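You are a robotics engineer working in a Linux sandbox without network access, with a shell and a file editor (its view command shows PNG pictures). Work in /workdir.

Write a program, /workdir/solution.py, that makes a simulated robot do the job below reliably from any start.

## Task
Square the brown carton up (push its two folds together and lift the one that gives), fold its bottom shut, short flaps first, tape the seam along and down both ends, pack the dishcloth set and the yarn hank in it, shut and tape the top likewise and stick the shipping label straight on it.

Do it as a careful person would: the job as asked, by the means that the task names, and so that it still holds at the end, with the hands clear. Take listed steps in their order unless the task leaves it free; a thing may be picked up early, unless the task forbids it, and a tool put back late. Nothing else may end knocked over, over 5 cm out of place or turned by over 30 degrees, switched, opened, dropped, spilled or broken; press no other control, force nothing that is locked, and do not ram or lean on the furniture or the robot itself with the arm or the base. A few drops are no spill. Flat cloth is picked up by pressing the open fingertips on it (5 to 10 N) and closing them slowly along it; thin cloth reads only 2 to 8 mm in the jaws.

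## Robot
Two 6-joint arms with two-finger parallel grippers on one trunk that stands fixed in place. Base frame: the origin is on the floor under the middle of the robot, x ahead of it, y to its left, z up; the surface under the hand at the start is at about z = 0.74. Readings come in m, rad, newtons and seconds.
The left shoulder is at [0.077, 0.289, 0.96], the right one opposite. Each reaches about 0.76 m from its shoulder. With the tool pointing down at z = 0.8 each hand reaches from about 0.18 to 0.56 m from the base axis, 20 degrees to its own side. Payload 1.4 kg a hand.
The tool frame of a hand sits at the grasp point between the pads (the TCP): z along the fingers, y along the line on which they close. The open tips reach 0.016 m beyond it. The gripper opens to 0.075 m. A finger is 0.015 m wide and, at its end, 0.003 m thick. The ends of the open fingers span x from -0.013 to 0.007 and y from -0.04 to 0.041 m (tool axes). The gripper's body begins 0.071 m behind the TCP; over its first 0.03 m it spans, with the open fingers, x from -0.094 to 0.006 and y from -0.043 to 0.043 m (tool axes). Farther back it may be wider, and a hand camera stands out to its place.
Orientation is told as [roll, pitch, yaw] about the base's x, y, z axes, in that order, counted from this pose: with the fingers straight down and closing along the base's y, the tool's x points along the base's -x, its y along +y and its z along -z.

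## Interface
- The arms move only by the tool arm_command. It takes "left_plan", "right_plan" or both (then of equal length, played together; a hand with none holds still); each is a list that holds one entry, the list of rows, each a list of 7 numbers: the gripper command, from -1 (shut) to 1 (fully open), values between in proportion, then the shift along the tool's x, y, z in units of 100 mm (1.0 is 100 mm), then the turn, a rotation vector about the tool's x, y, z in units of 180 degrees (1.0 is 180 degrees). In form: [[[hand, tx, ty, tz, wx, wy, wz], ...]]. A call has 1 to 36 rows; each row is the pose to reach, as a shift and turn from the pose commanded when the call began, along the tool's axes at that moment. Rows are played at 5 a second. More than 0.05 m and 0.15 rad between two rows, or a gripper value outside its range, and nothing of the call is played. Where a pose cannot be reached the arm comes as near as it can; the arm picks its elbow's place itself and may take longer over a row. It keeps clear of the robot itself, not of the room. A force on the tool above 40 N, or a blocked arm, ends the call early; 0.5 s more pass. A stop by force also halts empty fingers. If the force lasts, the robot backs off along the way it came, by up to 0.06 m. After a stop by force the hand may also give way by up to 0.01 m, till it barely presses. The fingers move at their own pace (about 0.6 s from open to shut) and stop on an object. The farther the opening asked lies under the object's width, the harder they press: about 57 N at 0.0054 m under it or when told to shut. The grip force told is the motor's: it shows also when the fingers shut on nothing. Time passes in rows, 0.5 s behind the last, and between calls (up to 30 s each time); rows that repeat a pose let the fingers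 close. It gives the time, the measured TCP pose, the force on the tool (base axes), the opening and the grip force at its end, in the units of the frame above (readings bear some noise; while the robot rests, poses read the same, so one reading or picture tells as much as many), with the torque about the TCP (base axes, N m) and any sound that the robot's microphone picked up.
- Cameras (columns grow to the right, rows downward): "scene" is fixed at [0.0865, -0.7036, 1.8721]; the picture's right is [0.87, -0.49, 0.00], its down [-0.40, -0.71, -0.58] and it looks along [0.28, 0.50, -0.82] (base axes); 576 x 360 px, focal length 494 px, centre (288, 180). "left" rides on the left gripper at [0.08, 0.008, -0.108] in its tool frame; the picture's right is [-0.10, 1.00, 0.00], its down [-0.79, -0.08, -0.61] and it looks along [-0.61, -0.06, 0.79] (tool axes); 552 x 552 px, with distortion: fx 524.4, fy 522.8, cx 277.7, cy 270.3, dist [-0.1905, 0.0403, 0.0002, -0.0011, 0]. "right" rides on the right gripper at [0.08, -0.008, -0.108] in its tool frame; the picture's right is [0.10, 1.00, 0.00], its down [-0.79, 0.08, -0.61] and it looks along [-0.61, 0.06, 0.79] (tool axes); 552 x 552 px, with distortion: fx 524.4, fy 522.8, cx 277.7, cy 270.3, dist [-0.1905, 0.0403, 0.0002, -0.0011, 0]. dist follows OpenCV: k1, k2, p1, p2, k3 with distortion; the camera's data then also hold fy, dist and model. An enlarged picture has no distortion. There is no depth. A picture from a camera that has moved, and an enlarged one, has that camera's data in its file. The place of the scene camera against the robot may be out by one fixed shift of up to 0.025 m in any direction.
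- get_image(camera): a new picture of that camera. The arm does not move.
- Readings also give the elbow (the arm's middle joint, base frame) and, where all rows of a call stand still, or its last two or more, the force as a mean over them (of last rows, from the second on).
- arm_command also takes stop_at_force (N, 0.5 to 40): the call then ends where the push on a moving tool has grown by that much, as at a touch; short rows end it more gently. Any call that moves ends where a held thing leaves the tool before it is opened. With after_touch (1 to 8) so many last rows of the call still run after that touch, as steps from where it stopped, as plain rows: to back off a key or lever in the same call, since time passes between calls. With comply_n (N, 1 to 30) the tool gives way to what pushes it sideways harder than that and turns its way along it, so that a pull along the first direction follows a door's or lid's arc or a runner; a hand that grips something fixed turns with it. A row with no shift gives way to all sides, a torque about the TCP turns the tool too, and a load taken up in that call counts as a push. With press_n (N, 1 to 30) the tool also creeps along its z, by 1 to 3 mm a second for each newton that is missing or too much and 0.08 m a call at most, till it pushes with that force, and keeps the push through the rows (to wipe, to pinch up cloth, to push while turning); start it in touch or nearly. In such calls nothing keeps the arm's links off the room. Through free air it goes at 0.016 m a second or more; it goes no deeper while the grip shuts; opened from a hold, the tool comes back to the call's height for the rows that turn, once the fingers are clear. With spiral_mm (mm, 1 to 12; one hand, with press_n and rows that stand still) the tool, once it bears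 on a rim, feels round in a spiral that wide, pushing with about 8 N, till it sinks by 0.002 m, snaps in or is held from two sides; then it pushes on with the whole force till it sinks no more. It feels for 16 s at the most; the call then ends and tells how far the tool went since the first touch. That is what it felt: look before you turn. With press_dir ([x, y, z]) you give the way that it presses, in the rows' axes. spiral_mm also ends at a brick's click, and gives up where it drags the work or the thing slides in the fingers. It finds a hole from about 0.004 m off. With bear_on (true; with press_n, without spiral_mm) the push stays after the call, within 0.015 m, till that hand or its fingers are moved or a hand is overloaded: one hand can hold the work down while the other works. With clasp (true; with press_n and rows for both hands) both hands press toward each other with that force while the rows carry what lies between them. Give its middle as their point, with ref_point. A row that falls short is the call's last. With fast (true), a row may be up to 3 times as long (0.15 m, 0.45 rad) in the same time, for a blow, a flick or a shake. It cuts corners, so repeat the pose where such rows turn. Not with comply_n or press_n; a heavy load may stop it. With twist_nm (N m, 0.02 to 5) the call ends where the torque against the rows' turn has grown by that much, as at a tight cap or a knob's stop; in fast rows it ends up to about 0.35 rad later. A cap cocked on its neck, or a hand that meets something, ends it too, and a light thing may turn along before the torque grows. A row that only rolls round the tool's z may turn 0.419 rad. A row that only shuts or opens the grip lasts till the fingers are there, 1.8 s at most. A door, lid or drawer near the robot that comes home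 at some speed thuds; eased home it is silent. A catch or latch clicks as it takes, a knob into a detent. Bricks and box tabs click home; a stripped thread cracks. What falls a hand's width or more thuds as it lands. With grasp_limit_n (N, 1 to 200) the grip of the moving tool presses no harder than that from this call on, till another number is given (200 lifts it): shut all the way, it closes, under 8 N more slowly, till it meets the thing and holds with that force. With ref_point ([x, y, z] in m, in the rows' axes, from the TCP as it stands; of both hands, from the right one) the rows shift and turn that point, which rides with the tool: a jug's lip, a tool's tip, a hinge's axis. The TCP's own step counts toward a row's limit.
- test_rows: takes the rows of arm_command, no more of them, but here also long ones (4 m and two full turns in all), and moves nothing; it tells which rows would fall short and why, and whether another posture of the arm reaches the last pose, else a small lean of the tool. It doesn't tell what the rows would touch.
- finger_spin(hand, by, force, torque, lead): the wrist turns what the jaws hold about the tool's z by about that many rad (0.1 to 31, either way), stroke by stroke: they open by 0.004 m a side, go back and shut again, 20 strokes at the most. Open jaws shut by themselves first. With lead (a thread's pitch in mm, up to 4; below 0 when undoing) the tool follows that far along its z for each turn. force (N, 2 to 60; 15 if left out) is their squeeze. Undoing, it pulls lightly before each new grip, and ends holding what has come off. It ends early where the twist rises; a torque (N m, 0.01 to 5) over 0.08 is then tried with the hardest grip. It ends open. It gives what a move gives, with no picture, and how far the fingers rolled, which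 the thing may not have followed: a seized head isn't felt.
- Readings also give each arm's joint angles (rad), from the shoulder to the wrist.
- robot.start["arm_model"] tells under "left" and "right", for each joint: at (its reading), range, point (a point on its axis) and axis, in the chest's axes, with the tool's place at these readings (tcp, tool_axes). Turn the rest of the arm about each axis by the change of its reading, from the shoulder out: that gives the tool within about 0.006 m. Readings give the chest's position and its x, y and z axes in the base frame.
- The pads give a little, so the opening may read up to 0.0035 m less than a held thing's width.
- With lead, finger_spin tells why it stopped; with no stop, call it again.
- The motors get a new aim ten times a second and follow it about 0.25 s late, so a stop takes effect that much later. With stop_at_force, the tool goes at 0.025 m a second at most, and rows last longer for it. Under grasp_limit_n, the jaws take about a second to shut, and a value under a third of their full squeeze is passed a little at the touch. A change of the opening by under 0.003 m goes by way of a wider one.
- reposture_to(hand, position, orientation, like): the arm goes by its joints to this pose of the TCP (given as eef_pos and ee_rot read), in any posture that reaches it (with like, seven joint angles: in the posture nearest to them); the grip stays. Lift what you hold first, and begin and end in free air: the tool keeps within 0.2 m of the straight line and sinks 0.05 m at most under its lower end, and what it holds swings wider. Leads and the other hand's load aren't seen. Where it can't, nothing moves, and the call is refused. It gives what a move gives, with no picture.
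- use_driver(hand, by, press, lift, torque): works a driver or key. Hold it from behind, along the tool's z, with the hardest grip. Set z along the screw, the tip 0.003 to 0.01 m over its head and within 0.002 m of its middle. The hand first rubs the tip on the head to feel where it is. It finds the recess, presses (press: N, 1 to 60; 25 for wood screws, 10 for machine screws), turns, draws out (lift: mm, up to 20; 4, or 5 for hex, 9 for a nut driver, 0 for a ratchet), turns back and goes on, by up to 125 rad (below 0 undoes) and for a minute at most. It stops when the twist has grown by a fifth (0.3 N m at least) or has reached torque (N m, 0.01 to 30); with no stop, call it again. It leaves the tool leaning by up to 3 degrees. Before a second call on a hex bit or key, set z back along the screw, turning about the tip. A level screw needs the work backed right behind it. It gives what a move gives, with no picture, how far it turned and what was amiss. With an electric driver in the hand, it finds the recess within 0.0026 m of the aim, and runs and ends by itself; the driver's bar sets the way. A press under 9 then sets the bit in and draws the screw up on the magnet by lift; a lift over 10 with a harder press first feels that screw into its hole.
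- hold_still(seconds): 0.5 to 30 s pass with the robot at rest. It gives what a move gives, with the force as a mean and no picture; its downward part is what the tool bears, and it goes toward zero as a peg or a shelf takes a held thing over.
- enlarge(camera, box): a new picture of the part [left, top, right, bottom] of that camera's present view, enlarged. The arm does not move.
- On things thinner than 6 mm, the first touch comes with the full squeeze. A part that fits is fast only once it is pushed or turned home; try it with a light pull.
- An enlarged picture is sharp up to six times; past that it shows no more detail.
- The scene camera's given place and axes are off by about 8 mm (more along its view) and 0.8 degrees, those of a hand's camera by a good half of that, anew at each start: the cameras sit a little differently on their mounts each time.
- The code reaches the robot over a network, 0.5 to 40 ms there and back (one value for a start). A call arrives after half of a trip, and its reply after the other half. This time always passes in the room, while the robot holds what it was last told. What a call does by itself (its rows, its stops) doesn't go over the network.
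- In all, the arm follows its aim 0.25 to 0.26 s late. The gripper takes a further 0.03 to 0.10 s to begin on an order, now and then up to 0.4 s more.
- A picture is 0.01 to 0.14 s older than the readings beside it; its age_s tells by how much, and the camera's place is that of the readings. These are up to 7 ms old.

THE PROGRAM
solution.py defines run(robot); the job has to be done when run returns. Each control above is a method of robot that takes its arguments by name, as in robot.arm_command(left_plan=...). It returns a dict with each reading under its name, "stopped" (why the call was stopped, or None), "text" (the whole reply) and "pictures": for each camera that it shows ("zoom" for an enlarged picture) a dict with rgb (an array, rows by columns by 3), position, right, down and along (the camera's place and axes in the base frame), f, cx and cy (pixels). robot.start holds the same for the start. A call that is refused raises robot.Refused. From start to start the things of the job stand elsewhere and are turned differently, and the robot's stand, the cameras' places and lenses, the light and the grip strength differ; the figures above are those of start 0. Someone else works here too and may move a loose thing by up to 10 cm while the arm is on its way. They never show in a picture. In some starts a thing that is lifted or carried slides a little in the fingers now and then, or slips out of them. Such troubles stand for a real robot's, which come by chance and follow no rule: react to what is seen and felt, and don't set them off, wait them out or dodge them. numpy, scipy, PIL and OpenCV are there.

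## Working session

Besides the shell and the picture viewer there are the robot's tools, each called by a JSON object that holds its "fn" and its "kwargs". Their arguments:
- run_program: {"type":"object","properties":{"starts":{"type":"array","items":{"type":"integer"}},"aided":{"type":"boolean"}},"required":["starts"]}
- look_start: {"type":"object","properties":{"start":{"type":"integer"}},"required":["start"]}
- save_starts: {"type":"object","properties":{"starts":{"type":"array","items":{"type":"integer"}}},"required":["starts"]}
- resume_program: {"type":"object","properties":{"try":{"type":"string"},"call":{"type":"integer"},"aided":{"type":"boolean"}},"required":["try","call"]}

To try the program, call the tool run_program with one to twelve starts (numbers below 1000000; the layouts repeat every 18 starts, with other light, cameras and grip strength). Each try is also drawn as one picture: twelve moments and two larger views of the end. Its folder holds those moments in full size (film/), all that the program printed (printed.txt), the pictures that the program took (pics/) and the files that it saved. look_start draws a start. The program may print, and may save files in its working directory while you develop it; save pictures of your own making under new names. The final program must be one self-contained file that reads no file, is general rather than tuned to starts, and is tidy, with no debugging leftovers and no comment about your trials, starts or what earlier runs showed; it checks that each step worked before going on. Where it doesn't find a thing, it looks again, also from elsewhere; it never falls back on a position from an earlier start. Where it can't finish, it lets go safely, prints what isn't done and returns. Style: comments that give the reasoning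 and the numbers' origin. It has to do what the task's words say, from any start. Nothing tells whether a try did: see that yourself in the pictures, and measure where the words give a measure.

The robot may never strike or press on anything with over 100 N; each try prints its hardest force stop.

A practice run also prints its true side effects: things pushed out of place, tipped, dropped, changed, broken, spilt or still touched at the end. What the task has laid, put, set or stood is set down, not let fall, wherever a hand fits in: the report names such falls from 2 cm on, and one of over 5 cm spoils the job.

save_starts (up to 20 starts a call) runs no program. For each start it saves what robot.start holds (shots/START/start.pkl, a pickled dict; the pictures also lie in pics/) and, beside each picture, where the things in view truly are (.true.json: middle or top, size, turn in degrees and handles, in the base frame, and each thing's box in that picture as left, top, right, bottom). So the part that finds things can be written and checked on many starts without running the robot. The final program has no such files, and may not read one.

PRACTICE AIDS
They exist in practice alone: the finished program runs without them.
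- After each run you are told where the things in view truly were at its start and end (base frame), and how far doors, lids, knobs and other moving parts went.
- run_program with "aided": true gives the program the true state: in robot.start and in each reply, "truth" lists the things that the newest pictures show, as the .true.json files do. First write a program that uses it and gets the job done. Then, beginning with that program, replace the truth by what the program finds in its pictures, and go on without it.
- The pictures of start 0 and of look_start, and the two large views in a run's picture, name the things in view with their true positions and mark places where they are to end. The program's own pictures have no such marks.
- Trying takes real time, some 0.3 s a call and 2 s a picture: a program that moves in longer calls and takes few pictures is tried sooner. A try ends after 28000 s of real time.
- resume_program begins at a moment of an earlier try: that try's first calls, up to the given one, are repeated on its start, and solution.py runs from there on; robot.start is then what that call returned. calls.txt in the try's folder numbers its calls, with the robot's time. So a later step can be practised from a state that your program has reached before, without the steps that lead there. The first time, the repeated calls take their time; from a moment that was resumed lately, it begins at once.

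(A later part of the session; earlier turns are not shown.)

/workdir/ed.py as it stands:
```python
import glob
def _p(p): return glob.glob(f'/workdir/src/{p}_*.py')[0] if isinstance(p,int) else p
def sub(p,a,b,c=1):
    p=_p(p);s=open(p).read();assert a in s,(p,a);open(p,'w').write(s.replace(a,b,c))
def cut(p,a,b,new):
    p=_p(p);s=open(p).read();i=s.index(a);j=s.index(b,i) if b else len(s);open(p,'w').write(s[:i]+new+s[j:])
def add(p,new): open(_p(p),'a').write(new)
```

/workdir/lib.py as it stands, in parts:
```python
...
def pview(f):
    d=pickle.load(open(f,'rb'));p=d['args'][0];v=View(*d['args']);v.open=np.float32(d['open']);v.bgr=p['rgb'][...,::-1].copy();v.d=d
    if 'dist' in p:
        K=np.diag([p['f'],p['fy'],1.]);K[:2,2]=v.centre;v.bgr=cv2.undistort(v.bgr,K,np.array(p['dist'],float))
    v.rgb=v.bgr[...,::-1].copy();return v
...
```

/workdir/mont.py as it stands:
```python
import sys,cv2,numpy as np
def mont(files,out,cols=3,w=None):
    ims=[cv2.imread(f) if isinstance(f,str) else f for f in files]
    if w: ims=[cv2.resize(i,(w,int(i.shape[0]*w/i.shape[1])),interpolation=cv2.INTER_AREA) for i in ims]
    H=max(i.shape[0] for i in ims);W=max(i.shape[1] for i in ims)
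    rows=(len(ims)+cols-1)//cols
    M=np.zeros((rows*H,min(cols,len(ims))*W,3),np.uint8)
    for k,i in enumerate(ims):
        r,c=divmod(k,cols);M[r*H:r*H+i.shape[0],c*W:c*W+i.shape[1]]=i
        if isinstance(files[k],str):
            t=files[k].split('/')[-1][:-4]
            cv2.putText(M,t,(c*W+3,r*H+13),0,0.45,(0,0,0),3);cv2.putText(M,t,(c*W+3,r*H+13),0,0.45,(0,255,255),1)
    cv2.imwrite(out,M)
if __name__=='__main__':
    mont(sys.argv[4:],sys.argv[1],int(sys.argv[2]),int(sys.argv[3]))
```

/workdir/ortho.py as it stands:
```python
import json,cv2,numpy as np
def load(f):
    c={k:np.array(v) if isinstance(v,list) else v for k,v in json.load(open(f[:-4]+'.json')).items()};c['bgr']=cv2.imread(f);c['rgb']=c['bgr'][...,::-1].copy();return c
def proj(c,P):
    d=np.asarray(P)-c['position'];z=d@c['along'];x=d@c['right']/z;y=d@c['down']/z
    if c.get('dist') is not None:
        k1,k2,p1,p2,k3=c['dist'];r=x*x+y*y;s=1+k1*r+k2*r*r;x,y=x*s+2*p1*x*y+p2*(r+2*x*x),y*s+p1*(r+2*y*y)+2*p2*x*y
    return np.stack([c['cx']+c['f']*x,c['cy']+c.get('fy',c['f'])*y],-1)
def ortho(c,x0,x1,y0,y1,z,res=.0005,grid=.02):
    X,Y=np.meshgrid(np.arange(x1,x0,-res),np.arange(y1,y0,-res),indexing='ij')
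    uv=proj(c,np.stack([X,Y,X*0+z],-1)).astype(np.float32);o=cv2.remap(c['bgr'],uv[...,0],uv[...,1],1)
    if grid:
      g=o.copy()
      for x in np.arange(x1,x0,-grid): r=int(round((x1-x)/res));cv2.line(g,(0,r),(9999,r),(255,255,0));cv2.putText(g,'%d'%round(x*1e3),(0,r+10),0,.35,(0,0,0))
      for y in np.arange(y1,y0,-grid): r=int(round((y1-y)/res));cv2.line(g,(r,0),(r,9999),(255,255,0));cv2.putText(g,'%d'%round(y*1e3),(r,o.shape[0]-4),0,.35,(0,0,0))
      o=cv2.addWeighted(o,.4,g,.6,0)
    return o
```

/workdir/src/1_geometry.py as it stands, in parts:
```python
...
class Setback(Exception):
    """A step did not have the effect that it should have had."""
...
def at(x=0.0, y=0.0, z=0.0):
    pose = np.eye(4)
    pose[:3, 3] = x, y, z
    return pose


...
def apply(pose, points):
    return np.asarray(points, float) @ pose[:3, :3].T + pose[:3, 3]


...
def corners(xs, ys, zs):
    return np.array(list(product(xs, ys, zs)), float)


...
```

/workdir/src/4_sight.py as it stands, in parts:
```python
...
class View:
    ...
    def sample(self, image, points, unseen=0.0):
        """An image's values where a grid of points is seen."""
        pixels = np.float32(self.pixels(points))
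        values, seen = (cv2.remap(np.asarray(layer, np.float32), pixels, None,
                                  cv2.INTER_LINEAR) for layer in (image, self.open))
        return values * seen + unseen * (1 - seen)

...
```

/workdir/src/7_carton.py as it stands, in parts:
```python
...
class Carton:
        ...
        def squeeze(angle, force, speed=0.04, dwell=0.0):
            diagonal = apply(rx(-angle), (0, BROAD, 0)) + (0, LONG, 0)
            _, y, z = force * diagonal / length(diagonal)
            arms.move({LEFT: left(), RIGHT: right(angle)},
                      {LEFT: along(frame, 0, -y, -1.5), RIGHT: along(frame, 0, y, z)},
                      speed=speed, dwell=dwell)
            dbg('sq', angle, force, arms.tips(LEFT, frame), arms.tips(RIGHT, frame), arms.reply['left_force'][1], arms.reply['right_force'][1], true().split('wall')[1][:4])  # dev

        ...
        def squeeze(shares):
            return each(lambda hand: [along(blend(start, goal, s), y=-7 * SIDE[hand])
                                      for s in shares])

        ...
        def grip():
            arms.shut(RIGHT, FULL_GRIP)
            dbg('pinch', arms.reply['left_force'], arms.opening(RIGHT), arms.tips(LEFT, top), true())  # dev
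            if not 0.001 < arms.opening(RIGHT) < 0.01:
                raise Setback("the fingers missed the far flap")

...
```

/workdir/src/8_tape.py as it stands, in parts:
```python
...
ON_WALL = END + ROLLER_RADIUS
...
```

```bash
cd /workdir && sed -n 1,215p src/8_tape.py | grep -v "# dev$" | cut -c1-130
```

```text
# --------------------------------------------------------------- tape and label

def gun_way(skew=0, roll=0):
    """Down to the handle next to the roll, where the gun's weight has the least
    lever, and tilted so that the wrist stays above the robot's beam while taping.
    A wrist that cannot turn far enough takes it askew, and a hand that is close
    to the beam leans away from that; the jaws then set the gun straight."""
    line = at(0.038, 0, 0.029) @ rx(roll)
    return [line @ tool_at(0, 0, z - 0.008, spin=180 + skew) @ ry(13) for z in (HOVER, 0)]


GUN_HOLD, GUN_MIDDLE = gun_way()[-1], at(0.094, 0.017)
GUN_GRASP = Grasp([(abs(skew) / 12 + abs(roll) / 30, gun_way(skew, roll))
                   for skew, roll in product(range(0, -25, -4), range(-20, 6, 5))],
                  0.05, (0.017, 0.029), FULL_GRIP)
GUN_LOAD = Load(
    GUN, place_balls(inverse(GUN_HOLD), [
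        (-0.048, 0, 0.029, 0.017), (-0.015, 0, 0.029, 0.017), (*ROLL, ROLL_RADIUS),
        (0.2, -0.02, 0.029, 0.03), (*ROLLER[:2], 0.012, 0.014), (*ROLLER[:2], 0.046, 0.014)]),
    4.5, *apply(inverse(GUN_HOLD), [(0.096, 0.015, 0.025), ROLLER]))
TAPING_YAW = 56  # with the seam along the robot's y, the arms would cross
DOWN_THE_END = 0.058  # the leaflet shows the tape half way down the end walls
ON_WALL = END + ROLLER_RADIUS


class Taping:
    """Runs the gun from the right end wall over the seam to the left one,
    while the left hand holds first the flaps and then the carton."""

    def __init__(self, arms, bench, handling):
        self.arms, self.bench, self.handling = arms, bench, handling
        self.home, self.borrowed = at(), False  # the gun's

    def gun_at_home(self):
        off = inverse(self.home @ GUN_MIDDLE) @ self.bench.place[GUN] @ GUN_MIDDLE
        return apart(off, at()) < 0.04 and abs(yaw_of(off)) < 28

    def take_gun(self):
        """Taken from the side, the gun may sit crooked. It is then laid down
        a little clearer of the beam and taken again."""
        arms = self.arms
        for last in (False, True):
            hold = self.handling.take(GUN, GUN_GRASP)
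            if not (self.borrowed or self.gun_at_home()):
                self.home = self.bench.place[GUN]
            arms.load[RIGHT], self.borrowed = GUN_LOAD, True
            arms.move({RIGHT: raised(arms.aim[RIGHT], HOVER)}, speed=0.06)
            if last or abs(hold[1, 2]) < 0.2:
                break
            self.put_gun_back()

    def put_gun_back(self):
        """Lay it where it was, as nearly as the wrist turns and the beam allows."""
        def poses(skew, ahead):
            frame = at(ahead) @ self.home @ GUN_MIDDLE @ rz(skew) @ inverse(GUN_MIDDLE)
            return [raised(frame @ GUN_HOLD, z) for z in (HOVER, 0)]

        arms, options = self.arms, product(range(0, -23, -2), (0, 0.014, 0.028))
        above, down = poses(*arms.choose(RIGHT, options, poses, GUN_GRASP.opening, ("table",),
                                         lambda skew, ahead: abs(skew) / 12 + 20 * ahead))
        arms.travel(RIGHT, above)
        arms.move({RIGHT: down}, {RIGHT: (0, 0, -2)}, speed=0.05)
        self.handling.release(RIGHT, GUN_GRASP.opening)
        self.bench.note(GUN, down @ inverse(GUN_HOLD))
        arms.move({RIGHT: above})

    def return_gun(self):
        for _ in range(3):
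            if self.arms.load[RIGHT].name == GUN:
                self.put_gun_back()
            self.handling.line_up(GUN, GUN_GRASP)
            if self.gun_at_home():
                self.borrowed = False
                return
            self.take_gun()
        raise Setback("the gun does not lie where it was")

    @staticmethod
    def rolling(top, y, z, tilt=0):
        """The hand's pose with the roller at a place and the gun hanging above
        it, its handle tilted ahead."""
        return top @ at(0, y, z) @ rx(-tilt) @ rz(180) @ ry(90) @ inverse(at(*ROLLER)) @ GUN_HOLD

    @staticmethod
    def on_seam(top, rise=0.0):
        return top @ from_end(LEFT, 0, 0.07, rise, 38, camera=-1)

    @staticmethod
    def beside_seam(top, rise=0.0):
        return top @ from_end(LEFT, 0.056, 0.02, rise, 20, -25, camera=-1)

    def hold_shut(self, top):
        """Press both long flaps down. The fingers close as the points under
        them near each other, and end just outside the tape's width."""
        arms = self.arms
        arms.travel(LEFT, self.on_seam(top, 0.08), WIDE)
        self.bench.confirm_carton()
        for rise, force, opening in ((0.035, 2, WIDE), (0.015, 12, 0.064), (0, 16, 0.054)):
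            arms.move({LEFT: self.on_seam(top, rise)}, {LEFT: (0, 0, -force)},
                      {LEFT: opening}, speed=0.04)
        if abs(arms.tips(LEFT, top)[2]) > 0.016:
            raise Setback("the flaps did not lie flat")

    def off_seam(self, top):
        """How far the roller is beside the seam, since the tape only takes within
        0.012 m of it. The left camera looks along the seam at the hanging gun."""
        def profile(image, ys, zs):
            points = apply(top, corners(xs, ys, zs)).reshape(len(xs), -1, 3)
            return view.sample(image, points).mean(1)

        self.arms.travel(RIGHT, self.rolling(top, -ON_WALL - 0.03, 0.03))
        view, xs = self.bench.look(LEFT), np.arange(-50, 51) / 1000
        light = profile(view.light, np.r_[-0.08:-0.02:10j], (0,))
        orange = profile(view.red + view.yellow, (-ON_WALL - 0.02,), np.r_[0.025:0.05:6j])
        seam = xs[np.argmin(light + 9 * (abs(xs) > 0.02))]
        roller = xs[24 + np.convolve(orange, np.ones(49), "valid").argmax()]  # 48 mm of tape
        if abs(roller - seam) > 0.025:
            raise Setback("the gun has turned in the fingers")
        return roller - seam

    def lay(self, top):
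        arms, radius = self.arms, ROLLER_RADIUS
        track = top @ at(-self.off_seam(top) - 0.002)  # pressed on, it creeps away a little

        def roll(*stops, dwell=0.0):
            """Each stop is y, z, the tilt, and the push along y and z. The left
            hand pushes against it, so that the carton stands still."""
            arms.move({RIGHT: [self.rolling(track, *stop[:3]) for stop in stops]},
                      {RIGHT: [along(top, 0, *stop[3:]) for stop in stops],
                       LEFT: [along(top, 0, -0.6 * stop[3], -15) for stop in stops]},
                      speed=0.035, dwell=dwell)
            if apart(arms.pose(RIGHT), arms.aim[RIGHT]) > 0.028:
                raise Setback("the roller did not meet the carton where it should")

        arms.move({RIGHT: self.rolling(track, -ON_WALL - 0.02, -DOWN_THE_END)})
        roll((-ON_WALL, -DOWN_THE_END, 0, 0, 0), (-ON_WALL, -DOWN_THE_END, 0, 6, 0), dwell=0.6)
        # The push is stored in the soft arm, so it has to be gone before an edge.
        roll((-ON_WALL, -0.016, 0, 6, 0), (-ON_WALL, -0.008, 0, 0, 0),
             (-ON_WALL, radius + 0.007, 0, 0, 0), (-END + 0.01, radius + 0.005, 0, 0, 0))
        roll((-END + 0.01, radius, 0, 0, -7), (-0.04, radius, 0, 2, -7))
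        arms.move(push={LEFT: 0.0})
        arms.move({LEFT: [self.on_seam(top, 0.03), self.beside_seam(top, 0.03)]}, jaws={LEFT: 0})
        arms.move({LEFT: self.beside_seam(top)}, {LEFT: (0, 0, -15)}, speed=0.05)
        roll((0.02, radius, 15, 1, -7), (END - 0.035, radius, 54, 0, -7))
        roll((END - 0.008, radius, 54, 0, -6), (END, radius, 54, 0, -2),
             (ON_WALL, 0, 54, 0, 0), (ON_WALL, -0.02, 54, -2, 0))
        roll((ON_WALL, -0.02, 54, -8, 0), (ON_WALL, -DOWN_THE_END, 47, -8, -1))
        # Tilted back to 40 degrees or less, the gun sets its blade on the tape.
        arms.heard = ""
        for tilt in (30, 22):
            roll((ON_WALL + 0.004, -DOWN_THE_END, tilt, -6, 0))
            if "snap" in arms.heard:
                break
        roll((ON_WALL + 0.004, -DOWN_THE_END, 35, 0, 0), (ON_WALL + 0.02, -0.055, 38, 0, 0))
        arms.move(push={LEFT: 0.0})
        arms.move({RIGHT: [self.rolling(top @ at(x), *stop) for x, *stop in (  # round the left arm
            (-0.02, ON_WALL + 0.025, -0.05, 40), (-0.045, ON_WALL + 0.025, 0.02, 38),
            (-0.05, ON_WALL, 0.07, 25))]}, speed=0.08)
        arms.move({LEFT: self.beside_seam(top, 0.06)})

    def covered(self, top):
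        """Whether each hand's camera sees tape down its end wall and along its
        half of the seam: it is a deeper orange than the board beside it, or gleams."""
        arms, across, contrasts = self.arms, np.linspace(-0.07, 0.07, 29), []
        for hand, side in SIDE.items():
            arms.travel(hand, top @ from_end(hand, 0.02, 0.15, 0.05, 25, 15, -1), WIDE)
            view = self.bench.look(hand)
            lines = np.array([corners(across, (side * y,), (z,)) for y, z in (
                (END, -0.03), (END, -0.015), (0.095, 0), (0.055, 0), (0.015, 0))])
            orange = view.sample(view.red + view.yellow, apply(top, lines))
            board = np.percentile(orange[:, abs(across) > TAPE + 0.014], 65, 1, keepdims=True)
            contrasts += list(np.percentile(abs(orange - board)[:, abs(across) < 0.018], 70, 1))
        return min(contrasts) > 0.12  # twice as much as the board's own grain


def label_hold(spin, lean=62):
    """One finger over and one under the edge that stands out of the feeder."""
    return tool_at(-LABEL_LONG + 0.001, 0, 0.002, lean=lean, spin=spin)


def label_way(spin):
    return [at(x, 0, LABEL_HIGH + z) @ label_hold(spin)
            for x, z in ((-0.035, 0.06), (-0.03, 0), (0, 0))]


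LABEL_SHEET = corners((-LABEL_LONG, LABEL_LONG), (-LABEL_BROAD, LABEL_BROAD), (0,))
# For either way round that the hand may hold the label, the carton's turn at
# which the wrist can lay it lengthwise.
LABELLING_YAW = {-90: 0, 90: -27}


class Labelling:
    """Sticks the label on as the leaflet shows it: lengthwise, on the near
    half of the top."""

    def __init__(self, arms, bench, handling):
        self.arms, self.bench, self.handling = arms, bench, handling
        self.spin = None

    def plan(self, spot):
        """Choose which way round to hold the label. Returns where near a spot
        the carton has to stand for that, out of the hand's way to the feeder."""
        def poses(spin):
            return self.bench.place[LABEL] @ label_way(spin)

        arms, (block,) = self.arms, self.arms.room.pop(FLAT)
```

```bash
cd /workdir && rm -f v/a.png; ls runs/073_start48/dbg_*tape*.jpg | grep -v find | tr '\n' ' '; python3 mont.py v/a.png 4 420 $(ls runs/073_start48/dbg_*tape*.jpg | grep -v find | sed -n '1p;2p;9p;10p;11p;12p') runs/073_start48/dbg_302_carton.jpg runs/073_start48/dbg_539_carton.jpg
```

```text
runs/073_start48/dbg_287_tape.jpg runs/073_start48/dbg_289_tape.jpg runs/073_start48/dbg_359_tape.jpg runs/073_start48/dbg_361_tape.jpg runs/073_start48/dbg_412_tape.jpg runs/073_start48/dbg_414_tape.jpg runs/073_start48/dbg_480_tape.jpg runs/073_start48/dbg_482_tape.jpg runs/073_start48/dbg_552_tape.jpg runs/073_start48/dbg_554_tape.jpg runs/073_start48/dbg_728_tape.jpg runs/073_start48/dbg_730_tape.jpg 
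```

View /workdir/v/a.png

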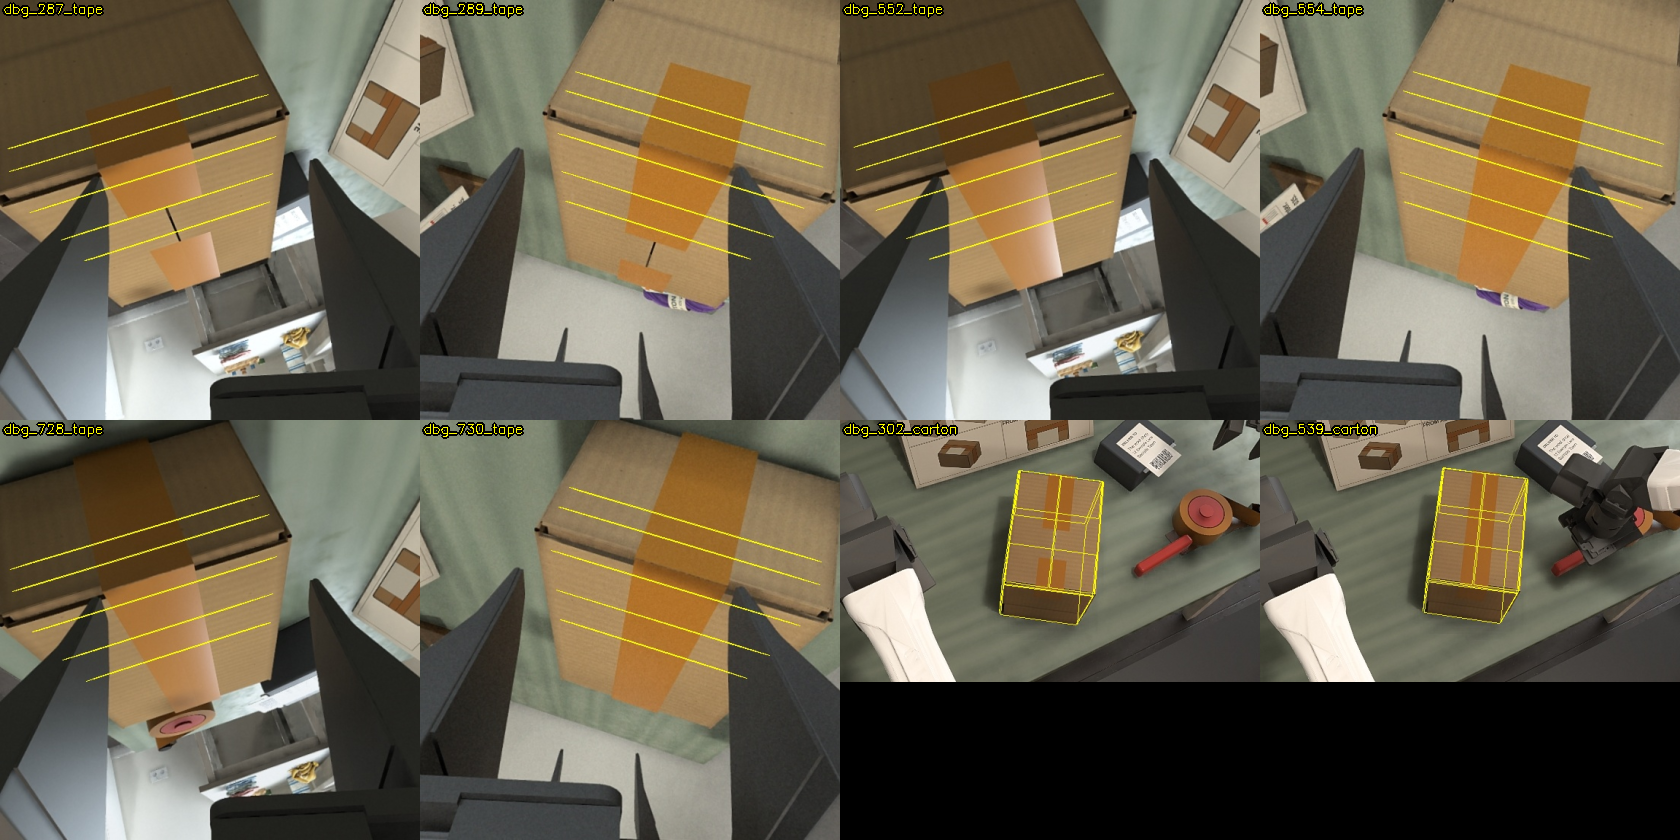

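```bash
cd /workdir && rm -f v/a.png; grep "\] seam" runs/07[03]_start*/out.txt | sed 's/runs.//;s/.out.txt//' | awk '{printf "%s %s %s %s | ", $1,$3,$4,$5; if(NR%3==0) print ""}'; python3 mont.py v/a.png 4 420 runs/073_start48/dbg_*_gun.jpg runs/073_start50/dbg_*_gun.jpg; grep -n "snap('gun'" src/8_tape.py
```

```text
070_start36:[241] -0.004 -0.007 0.6945 | 070_start36:[417] -0.009 -0.008 0.5812 | 070_start37:[245] -0.003 0.026 0.3592 | 
070_start37:[272] 0.001 -0.002 0.362 | 070_start41:[224] -0.003 -0.004 0.33 | 070_start41:[420] -0.003 -0.003 0.3693 | 
070_start42:[259] -0.001 -0.008 0.3929 | 070_start42:[437] -0.006 -0.011 0.5331 | 070_start43:[257] 0.002 -0.001 0.4695 | 
070_start43:[436] -0.001 0.01 0.5001 | 070_start44:[247] -0.002 -0.004 0.3362 | 070_start44:[423] -0.004 -0.006 0.5566 | 
070_start46:[245] -0.001 -0.006 0.3719 | 070_start46:[422] -0.002 0.002 0.5952 | 070_start49:[237] 0.002 0.016 0.3423 | 
070_start49:[426] 0.0 0.004 0.5345 | 070_start51:[285] -0.003 -0.004 0.2643 | 070_start51:[485] -0.008 -0.003 0.3486 | 
070_start52:[246] -0.003 -0.005 0.3397 | 070_start52:[421] -0.004 -0.007 0.4445 | 073_start38:[244] 0.0 -0.006 0.5476 | 
073_start38:[420] -0.001 -0.009 0.7281 | 073_start39:[255] 0.0 0.0 0.4751 | 073_start40:[245] -0.001 0.001 0.2776 | 
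073_start40:[419] -0.002 0.009 0.4311 | 073_start45:[276] -0.007 0.018 0.2122 | 073_start45:[485] -0.004 0.01 0.4291 | 
073_start47:[259] -0.004 -0.01 0.3402 | 073_start47:[449] -0.007 -0.012 0.4498 | 073_start48:[246] 0.001 0.024 0.5631 | 
073_start48:[315] 0.019 0.005 0.0649 | 073_start48:[451] 0.019 0.025 0.0269 | 073_start48:[510] 0.0 -0.007 0.0149 | 
073_start48:[688] 0.0 0.003 0.5883 | 073_start50:[267] -0.002 -0.004 0.4365 | 073_start50:[441] -0.004 0.015 0.3594 | 
073_start50:[471] 0.001 -0.005 0.3197 | 073_start53:[257] -0.004 -0.008 0.1817 | 073_start53:[434] -0.005 -0.008 0.2474 | 
073_start55:[246] -0.002 -0.005 0.4119 | 073_start60:[250] -0.001 -0.006 0.2402 | 073_start60:[428] -0.005 -0.007 0.3764 | 
122:        dbg('seam', seam, roller, np.median(light) - light[30:71].min()); snap('gun', view, (top, [corners((seam,), (-END, END), (0,)), corners((roller - TAPE, roller + TAPE), (-ON_WALL - 0.02,), (.025, .05))]))  # dev
```

View /workdir/v/a.png

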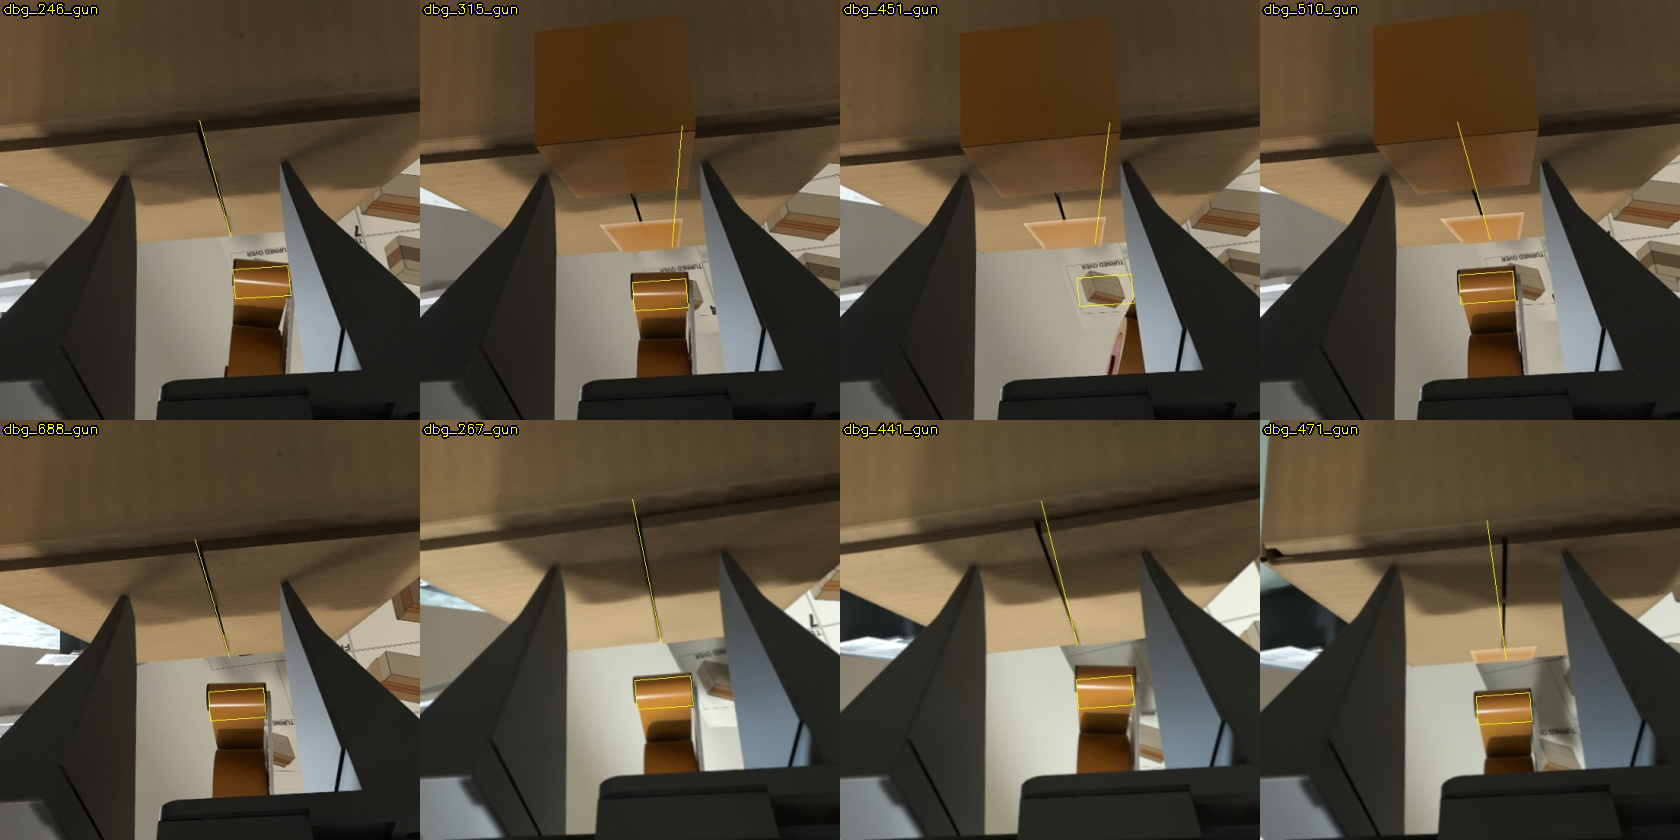

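```bash
cd /workdir && grep -n "def snap" -A14 build.py src/*.py dev*.py 2>/dev/null | cut -c1-200 | head -30; cat > t_g.py <<'E'
from lib import *
xs=np.arange(-50,51)/1000
for f in sorted(glob.glob('runs/07[03]_start*/dbg_*_gun.pkl')):
    v=pview(f)
    top=[x for k,x in v.d.items() if k not in('args','open')][0][0][0]
    def profile(image, ys, zs):
        return v.sample(image, apply(top, corners(xs, ys, zs)).reshape(len(xs), -1, 3)).mean(1)
    o=profile(v.red+v.yellow,(-ON_WALL-0.02,),np.r_[0.025:0.05:6j])
    c=np.convolve(o,np.ones(49)/49,'valid')
    print(f[5:-8],'%.2f'%c.max(),end=' | ')
E
python3 t_g.py
```

```text
dev.py:60:def snap(tag, view, *overlays, extra=None):
dev.py-61-    im = view.rgb[..., ::-1].copy()
dev.py-62-    for frame, shape in overlays:
dev.py-63-        for p in shape: cv2.polylines(im, [cv2.convexHull(np.int32(np.clip(view.pixels(apply(frame, p)), -9999, 9999)))], True, (0, 255, 255), 1)
dev.py-64-    cv2.imwrite(f'dbg_{SPY.n:03d}_{tag}.jpg', im)
dev.py-65-    pickle.dump(dict(args=view.args, open=view.open > 0, extra=extra, truth=SPY.truth, n=SPY.n, reply=[l[3] for l in SPY.log if 'left_eef_pos' in l[3]][-1], frames=[o[0] for o in overlays]),
dev.py-66-def _patch(cls, name):
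dev.py-67-    def deco(f):
dev.py-68-        old = getattr(cls, name); setattr(cls, name, lambda s, *a, **k: f(old, s, *a, **k))
dev.py-69-    return deco
dev.py-70-@_patch(View, '__init__')
dev.py-71-def _(old, s, p, *a):
dev.py-72-    old(s, p, *a); s.rgb = p['rgb'].copy(); s.args = (p, np.copy(a[0]), a[1])
dev.py-73-    if 'dist' in p:
dev.py-74-        K = np.diag([p['f'], p['fy'], 1.]); K[:2, 2] = s.centre; s.rgb = cv2.undistort(s.rgb, K, np.array(p['dist'], float))Traceback (most recent call last):
  File "/workdir/t_g.py", line 5, in <module>
    top=[x for k,x in v.d.items() if k not in('args','open')][0][0][0]
        ~~~~~~~~~~~~~~~~~~~~~~~~~~~~~~~~~~~~~~~~~~~~~~~~~~~~~~~~^^^
TypeError: 'NoneType' object is not subscriptable
```

```bash
cd /workdir && sed -i "s/top=\[x for.*/top=v.d['frames'][0]/" t_g.py && python3 t_g.py; echo; for s in 45 47; do grep "\] sq\|\] table\|SETBACK" runs/073_start$s/out.txt | cut -c1-130; done; grep -n "def push_folds_together" -A48 src/7_carton.py | cut -c1-150
```

```text
070_start36/dbg_241 1.08 | 070_start36/dbg_417 1.16 | 070_start37/dbg_245 0.47 | 070_start37/dbg_272 0.99 | 070_start41/dbg_224 1.07 | 070_start41/dbg_420 1.06 | 070_start42/dbg_259 1.19 | 070_start42/dbg_437 1.17 | 070_start43/dbg_257 1.17 | 070_start43/dbg_436 1.25 | 070_start44/dbg_247 1.23 | 070_start44/dbg_423 1.19 | 070_start46/dbg_245 1.21 | 070_start46/dbg_422 1.19 | 070_start49/dbg_237 1.07 | 070_start49/dbg_426 1.03 | 070_start51/dbg_285 1.03 | 070_start51/dbg_485 1.20 | 070_start52/dbg_246 1.17 | 070_start52/dbg_421 1.09 | 073_start38/dbg_244 1.17 | 073_start38/dbg_420 1.19 | 073_start39/dbg_255 1.19 | 073_start40/dbg_245 1.00 | 073_start40/dbg_419 1.06 | 073_start45/dbg_276 1.12 | 073_start45/dbg_485 1.06 | 073_start47/dbg_259 1.04 | 073_start47/dbg_449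 1.07 | 073_start48/dbg_246 1.10 | 073_start48/dbg_315 1.12 | 073_start48/dbg_451 0.25 | 073_start48/dbg_510 1.13 | 073_start48/dbg_688 1.18 | 073_start50/dbg_267 1.07 | 073_start50/dbg_441 1.10 | 073_start50/dbg_471 1.13 | 073_start53/dbg_257 1.06 | 073_start53/dbg_434 1.07 | 073_start55/dbg_246 1.15 | 073_start60/dbg_250 1.12 | 073_start60/dbg_428 1.19 | 
[138] table [-0.003  0.113  0.   ] [-0.005 -0.295 -0.001]
[140] sq 2 6 [-0.003  0.111  0.   ] [-0.    -0.263  0.003] 5.5 -5.9  - b
[141] sq 8 14 [-0.003  0.111 -0.   ] [-0.002 -0.263  0.013] 14.4 -12.5  - b
[142] sq 22 19 [-0.002  0.111 -0.   ] [-0.007 -0.254  0.052] 18.7 -17.2  - b
[143] SETBACK square_up:2293>push_folds_together:1645>squeeze:1632 stopped in row 3 (right hand): the arm was blocked; the command
[157] table [-0.002  0.112  0.   ] [-0.004 -0.296 -0.001]
[159] sq 2 6 [-0.001  0.112  0.   ] [-0.003 -0.263  0.002] 7.1 -6.4  - b
[160] sq 8 14 [-0.001  0.112 -0.   ] [-0.004 -0.263  0.014] 14.3 -13.2  - b
[161] sq 22 19 [-0.     0.112 -0.   ] [-0.004 -0.252  0.056] 18.5 -15.6  - b
[162] sq 22 26 [-0.     0.113 -0.001] [-0.004 -0.247  0.067] 24.5 -21.1  - b
[163] sq 30 14 [-0.     0.112 -0.   ] [-0.002 -0.24   0.077] 13.9 -9.8  - b
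[164] sq 40 9 [-0.001  0.112 -0.   ] [ 0.001 -0.224  0.098] 8.2 -8.1  - b
[165] sq 55 6 [-0.001  0.112 -0.   ] [ 0.001 -0.195  0.122] 4.7 -7.0  - b
[166] sq 75 4 [-0.001  0.112 -0.   ] [ 0.001 -0.15   0.141] 2.2 -5.7  - b
[167] sq 75 3 [-0.     0.112  0.   ] [ 0.001 -0.15   0.141] 2.6 -4.1  - b
[294] SETBACK return_gun:1919>put_gun_back:1909>travel:574 stopped in row 29 (right hand): the held thing left the tool; the comma
[131] table [-0.001  0.114  0.001] [-0.003 -0.295  0.003]
[133] sq 2 6 [0.001 0.11  0.002] [-0.    -0.258  0.004] 3.8 -4.8  - b
[134] sq 8 14 [0.001 0.11  0.001] [-0.002 -0.259  0.014] 9.0 -10.9  - b
[135] sq 22 19 [0.002 0.11  0.001] [-0.005 -0.25   0.053] 15.1 -16.0  - b
[136] SETBACK square_up:2293>push_folds_together:1645>squeeze:1632 stopped in row 3 (right hand): the arm was blocked (hand on som
[150] table [-0.004  0.112  0.001] [-0.004 -0.295  0.003]
[152] sq 2 6 [-0.003  0.109  0.002] [-0.003 -0.262  0.004] 5.9 -7.2  - b
[153] sq 8 14 [-0.003  0.109  0.001] [-0.003 -0.262  0.015] 13.8 -13.1  - b
[154] sq 22 19 [-0.003  0.108  0.   ] [-0.003 -0.253  0.052] 17.9 -16.7  - b
[155] sq 22 26 [-0.002  0.108 -0.   ] [-0.003 -0.251  0.058] 23.7 -21.4  - b
[156] sq 30 14 [-0.003  0.109  0.001] [-0.001 -0.244  0.072] 12.6 -12.6  - b
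[157] sq 40 9 [-0.003  0.109  0.001] [ 0.    -0.229  0.094] 7.8 -8.1  - b
[158] sq 55 6 [-0.003  0.109  0.001] [ 0.001 -0.2    0.12 ] 5.0 -6.6  - b
[159] sq 75 4 [-0.003  0.109  0.001] [ 0.001 -0.151  0.144] 4.5 -4.5  - b
[160] sq 75 3 [-0.003  0.109  0.001] [ 0.001 -0.15   0.144] 3.4 -2.2  - b
88:    def push_folds_together(self):
89-        """Squeeze the flat carton between its folds and lift the right one."""
90-        arms, frame = self.arms, self.bench.carton @ at(y=BESIDE)
91-        left = self._stop_left_fold(frame)
92-        lean, = arms.choose(
93-            RIGHT, product(range(0, 41, 5)),
94-            lambda lean: [self.at_right_fold(frame, lean, a, 2 * BESIDE) for a in (0, 30, 75)],
95-            0, (FLAT, "table"), lambda lean: lean / 100)
96-        right = partial(self.at_right_fold, frame, lean)
97-        arms.travel(RIGHT, right(0, 2 * BESIDE, 0.06), 0)
98-        self.bench.confirm_carton()
99-        arms.move({LEFT: left(), RIGHT: right(0, 2 * BESIDE)},
100-                  each(lambda hand: (0, 0, -1.5)), speed=0.05)
101-        dbg('table', arms.tips(LEFT, frame), arms.tips(RIGHT, frame))  # dev
102-        if any(arms.tips(hand, frame)[2] > 0.009 for hand in SIDE):
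103-            raise Setback("the fingers did not get down beside the folds")
104-
105-        def squeeze(angle, force, speed=0.04, dwell=0.0):
106-            diagonal = apply(rx(-angle), (0, BROAD, 0)) + (0, LONG, 0)
107-            _, y, z = force * diagonal / length(diagonal)
108-            arms.move({LEFT: left(), RIGHT: right(angle)},
109-                      {LEFT: along(frame, 0, -y, -1.5), RIGHT: along(frame, 0, y, z)},
110-                      speed=speed, dwell=dwell)
111-            dbg('sq', angle, force, arms.tips(LEFT, frame), arms.tips(RIGHT, frame), arms.reply['left_force'][1], arms.reply['right_force'][1], tr
112-
113-        arms.move({RIGHT: right(0)}, {RIGHT: (0, 0, -0.5)}, speed=0.025)
114-        squeeze(2, 6)
115-        if length(arms.tips(LEFT) - arms.tips(RIGHT)) < LONG + BROAD - 0.015:
116-            raise Setback("a finger rode over its fold")
117-        squeeze(8, 14, 0.02)
118-        # The creases give at about 20 N. Lifted first, the fold keeps the push
119-        # that is stored in the arms from flinging it open.
120-        squeeze(22, 19)
121-        squeeze(22, 26)
122-        # The creases' torque stays about the same while the lever grows.
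123-        for angle, force in ((30, 14), (40, 9), (55, 6), (75, 4)):
124-            squeeze(angle, force)
125-        squeeze(75, 3, dwell=3)
126-        arms.move({LEFT: left(), RIGHT: [right(a) for a in (60, 45, 30)]}, speed=0.06)
127-        arms.move({LEFT: [left(0.02, 0.005), left(0.03, 0.06)],
128-                   RIGHT: [right(30, 0.025), right(30, 0.03, 0.08)]}, speed=0.08)
129-        return self._sprung_back(frame, 45)
130-
131-    def fold_over(self, angle):
132-        """Board springs back by about a third, so the end walls are pushed as
133-        far past square as they go (135 degrees), and held till they have set."""
134-        arms, frame = self.arms, self.bench.carton @ at(y=BESIDE)
135-        left = self._stop_left_fold(frame)
136-        lean, = arms.choose(
```

```bash
cd /workdir && for d in runs/07[03]_start*; do echo -n "${d:5} "; grep "\] sq 22\|\] sq 30" $d/out.txt | sed 's/[][]/ /g' | awk '{printf "(%s %s: %.3f %.3f F%.0f) ", $3,$4, sqrt(($6-$9)^2+$10^2), $10,$11}'; echo; done; grep -n "    def _run" -A32 src/2_arms.py | cut -c1-140
```

```text
070_start36 (22 19: 0.362 0.052 F16) (22 26: 0.360 0.058 F22) (30 14: 0.356 0.071 F11) 
070_start37 (22 19: 0.363 0.052 F17) (22 26: 0.361 0.059 F24) (30 14: 0.357 0.072 F12) 
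070_start41 (22 19: 0.374 0.047 F17) (22 26: 0.373 0.052 F25) (30 14: 0.367 0.069 F11) 
070_start42 (22 19: 0.367 0.052 F18) (22 26: 0.365 0.056 F25) (30 14: 0.361 0.070 F13) 
070_start43 (22 19: 0.371 0.051 F19) (22 26: 0.371 0.056 F25) (30 14: 0.365 0.070 F11) 
070_start44 (22 19: 0.368 0.053 F17) (22 26: 0.367 0.059 F24) (30 14: 0.362 0.071 F14) 
070_start46 (22 19: 0.368 0.052 F18) (22 26: 0.368 0.055 F24) (30 14: 0.363 0.069 F13) 
070_start49 (22 19: 0.370 0.048 F17) (22 26: 0.369 0.054 F26) (30 14: 0.364 0.067 F11) 
070_start51 (22 19: 0.365 0.046 F18) (22 26: 0.365 0.050 F18) (30 14: 0.359 0.066 F13) 
070_start52 (22 19: 0.362 0.049 F15) (22 26: 0.363 0.053 F21) (30 14: 0.358 0.069 F13) 
073_start38 (22 19: 0.367 0.051 F16) (22 26: 0.366 0.056 F20) (30 14: 0.362 0.070 F10) 
073_start39 (22 19: 0.365 0.053 F18) (22 26: 0.364 0.055 F23) (30 14: 0.361 0.069 F10) 
073_start40 (22 19: 0.370 0.043 F16) (22 26: 0.369 0.047 F23) (30 14: 0.365 0.064 F12) 
073_start45 (22 19: 0.369 0.052 F19) (22 19: 0.368 0.056 F18) (22 26: 0.366 0.067 F24) (30 14: 0.360 0.077 F14) 
073_start47 (22 19: 0.364 0.053 F15) (22 19: 0.365 0.052 F18) (22 26: 0.364 0.058 F24) (30 14: 0.360 0.072 F13) 
073_start48 (22 19: 0.371 0.052 F18) (22 26: 0.370 0.058 F26) (30 14: 0.364 0.070 F12) 
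073_start50 (22 19: 0.365 0.049 F14) (22 26: 0.365 0.052 F20) (30 14: 0.359 0.068 F10) 
073_start53 (22 19: 0.371 0.051 F16) (22 26: 0.370 0.056 F22) (30 14: 0.365 0.069 F12) 
073_start55 (22 19: 0.365 0.051 F17) (22 26: 0.363 0.057 F24) (30 14: 0.361 0.070 F12) 
073_start60 (22 19: 0.366 0.052 F17) (22 26: 0.366 0.056 F24) (30 14: 0.361 0.068 F12) 
128:    def _run(self, commands, jolts=1, cuts=6):
129-        """Play commands. A call also ends at a row that the robot cuts short to
130-        keep clear of itself, and when a chattering fingertip trips the force
131-        limit for an instant; a few times, the rest is played all the same."""
132-        rows = [{hand: self.sent[hand] for hand in commands[0]}]
133-        for goal in commands:
134-            last = rows[-1]
135-            steps = 1 + int(max(
136-                max(apart(last[h], goal[h]) / ROW_SHIFT,
137-                    length(turn_between(last[h], goal[h])) / ROW_TURN) for h in goal))
138-            rows += [{h: blend(last[h], goal[h], (i + 1) / steps) for h in goal}
139-                     for i in range(steps)]
140-        played = self._play(rows[1:1 + ROWS_PER_CALL])
141-        stopped, rest = self.reply["stopped"], rows[1 + played:]
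142-        # A stop also takes the push from a hand that was holding the work.
143-        holding = any(self.push[hand].any() for hand in SIDE if hand not in rows[0])
144-        if stopped and jolts and "force" in stopped and not holding:
145-            self._run(rows[played:], jolts - 1, cuts)
146-        elif stopped or rest and not cuts:
147-            for hand in SIDE if stopped else rows[0]:
148-                self.aim[hand], self.push[hand] = self.pose(hand), np.zeros(3)
149-            raise Setback(stopped or "the robot is in its own way")
150-        elif rest:
151-            self._run(rest, jolts, cuts - (played < ROWS_PER_CALL))
152-
153-    def lower(self, hand, depth):
154-        """Go down, by a depth at most, till something holds the hand up."""
155-        for _ in range(round(depth / 0.008)):
156-            before = self.pose(hand)[2, 3]
157-            self.move({hand: at(z=-0.008) @ self.aim[hand]})
158-            if self.pose(hand)[2, 3] > max(self.aim[hand][2, 3] + 0.005, before - 0.003):
159-                return True
160-        return False
```

```bash
cd /workdir && cat > /tmp/e.py <<'E'
import sys; sys.path.insert(0,'/workdir')
from ed import *
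sub(7,'''        # that is stored in the arms from flinging it open.
        squeeze(22, 19)
        squeeze(22, 26)
''','''        # that is stored in the arms from flinging it open. The hand goes on
        # rising, since one that stands still under a growing push counts as blocked.
        squeeze(20, 19)
        squeeze(25, 26)
''')
sub(7,"((30, 14), (40, 9), (55, 6), (75, 4))","((31, 14), (40, 9), (55, 6), (75, 4))")
sub(8,'''        seam = xs[np.argmin(light + 9 * (abs(xs) > 0.02))]
        roller = xs[24 + np.convolve(orange, np.ones(49), "valid").argmax()]  # 48 mm of tape
''','''        dark = (np.median(light) - light) * (abs(xs) < 0.015)
        seam = xs[dark.argmax()] if dark.max() > 0.15 else 0  # a first strip may cover it
        orange = np.convolve(orange, np.ones(49) / 49, "valid")  # over the tape's 48 mm
        roller = xs[24 + orange.argmax()]
''')
sub(8,'''        if abs(roller - seam) > 0.025:
            raise Setback("the gun has turned in the fingers")
''','''        # Over 15 mm off, the gun hangs crooked enough to be worth one new grip.
        if orange.max() < 0.7 or abs(roller - seam) > (0.025 if self.regripped else 0.015):
            self.regripped = True
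            raise Setback("the gun has turned in the fingers")
        self.regripped = False
''')
sub(8,'''        self.home, self.borrowed = at(), False  # the gun's
''','''        self.home, self.borrowed, self.regripped = at(), False, False  # the gun's
''')
E
python3 /tmp/e.py; sed -n 1,128p src/9_job.py | grep -v "# dev$"
```

```text
# ------------------------------------------------------------------- the job

TRIES = 6  # for each step


def lack(distance, wanted):
    return max(wanted - distance, 0)


def near(frame, goal):
    return apart(frame, goal) < 0.02 and abs(yaw_of(inverse(goal) @ frame)) < 6


def facing(x, y):
    """A place for the carton, turned so that it spares both wrists alike."""
    return on_table(x, y, 75 * y)


class Job:
    def __init__(self, robot):
        self.arms = arms = Arms(robot)
        self.bench = bench = Bench(robot, arms)
        self.handling = Handling(arms, bench)
        self.carton = Carton(arms, bench)
        self.taping = Taping(arms, bench, self.handling)
        self.labelling = Labelling(arms, bench, self.handling)
        self.spot = self.open_spot = self.flat_spot = None
        self.needed = []  # the room that the carton and the left hand need
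        self.wall_angle = 0

    def steps(self):
        def shutting(face, height):
            return [(f"folding the {face}'s short flaps", partial(self.fold_short_flaps, height)),
                    (f"folding the {face}'s long flaps", partial(self.fold_long_flaps, height)),
                    (f"taping the {face}", partial(self.tape, height)),
                    ("putting the gun back", self.taping.return_gun),
                    (f"checking the {face}'s tape", partial(self.check_tape, height))]

        square = partial(tube, 90)
        bottom_up, top_up = partial(standing, BOTTOM_UP), partial(standing, TOP_UP)
        taped = partial(bottom_up, 90, 90, 90)
        return [
            ("finding the things", self.plan),
            ("squaring the carton up", self.square_up),
            ("turning it bottom up", partial(self.tumble, square, HINGE, bottom_up, TUBE)),
            *shutting("bottom", BOTTOM_UP),
            ("laying it on its side", partial(self.tumble, taped, TUBE, lying_shut, HINGE)),
            ("turning it top up", partial(self.tumble, lying_shut, HINGE, top_up, TOP_UP / 2)),
            ("packing the dishcloth set", partial(self.pack, CLOTHS, -1)),
            ("packing the yarn hank", partial(self.pack, YARN, 1)),
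            *shutting("top", TOP_UP),
            ("laying the label on", self.lay_label),
            ("pressing the label on", self.press_label)]

    def attempt(self, step):
        """Do a step. Each one begins with a look, so after a setback the hands
        only have to let go before it is done again."""
        for count in range(TRIES):
            try:
                if count:
                    self.let_go()
                return step()
            except Setback as setback:
                print("Setback:", setback)
        raise Setback("too many setbacks")

    def let_go(self):
        """Take the hands off the work and lay down what they hold."""
        for hand in (RIGHT, LEFT):
            self.arms.back_off(hand)
        self.handling.find_what_slipped()
        if self.arms.load[RIGHT].name == GUN:
            self.taping.put_gun_back()
        if self.arms.load[LEFT].name:
            self.handling.set_down(self.needed)

    def _air(self, points, names=(GUN, LABEL, "leaflet")):
        return min(block.distance(points).min()
                   for name in names for block in self.arms.room[name])

    def _choose_spot(self):
        """Where the carton is to be shut and taped: as near as the table, the
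        gun, the feeder and the leaflet allow to (0.42, -0.02), where both
        arms have the most to spare in their joints."""
        def cost(spot):
            point = spot[:3, 3]
            x, y, _ = point
            crowding = (lack(self._air(point, [GUN]), 0.16) + lack(self._air(point, [LABEL]), 0.2)
                        + lack(self._air(point, ["leaflet"]), 0.18) + lack(x, 0.42) / 2
                        + lack(x - self.bench.near_edge, 0.115))
            return 5 * crowding + np.hypot(x - 0.42, y + 0.02)
        spots = [facing(x, y) for x, y in product(
            np.arange(0.36, 0.52, 0.01), np.arange(-0.12, 0.13, 0.01))]
        self.spot = min(spots, key=cost)
        # To reach into it from above, the left arm needs it a little nearer.
        self.open_spot = facing(max(self.spot[0, 3] - 0.02, 0.395), max(self.spot[1, 3], 0.05))

    def _choose_flat_spot(self):
        """Where the flat carton is to be opened: near the spot, with room for
        the right hand beside it."""
        outline = corners(np.r_[-TUBE:TUBE:7j], np.r_[FOLD:END:7j], (0,))

        def cost(frame):
            hand = self.carton.at_right_fold(frame, 10, 0, 0.02)
            gap = self.arms.gaps(RIGHT, joints_of(RIGHT, hand)[0], 0,
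                                 (FLAT, CLOTHS, YARN, "table", "arm")).min()
            crowding = (lack(self._air(apply(frame, outline)), 0.025) + lack(gap, 0.02)
                        + lack(frame[0, 3] - self.bench.near_edge, 0.1))
            return 8 * crowding + apart(frame, at(y=0.08) @ self.spot)
        self.flat_spot = min((on_table(x, y) for x, y in product(
            np.arange(0.34, 0.53, 0.015), np.arange(-0.05, 0.25, 0.015))), key=cost)

    def plan(self):
        self.bench.survey()
        self._choose_spot()
        self._choose_flat_spot()

    def make_room(self, flat_spot):
        """Move the items out of the way of the carton and the left hand."""
        self.needed = [Block(self.spot, (-0.14, -0.14, 0), (0.14, 0.14, 0.1)),
                       Block(self.open_spot, (-TUBE, -END, 0), (TUBE, 0.16, 0.1)),
                       Block(flat_spot, (-TUBE, FOLD, 0), (TUBE, 0.19, 0.1)),
                       Block(flat_spot, (-0.02, 0, 0), (0.1, 0.28, 0.1))]
        for name in (CLOTHS, YARN, CLOTHS):  # the first may have waited for the second's place
            points = self.arms.room[name][0].points(7)
            if min(block.distance(points).min() for block in self.needed) < 0.005:
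```

```bash
cd /workdir && python3 build.py
```

```text
UNKNOWN lastindex _play 491
UNKNOWN cost calibration 1037
```

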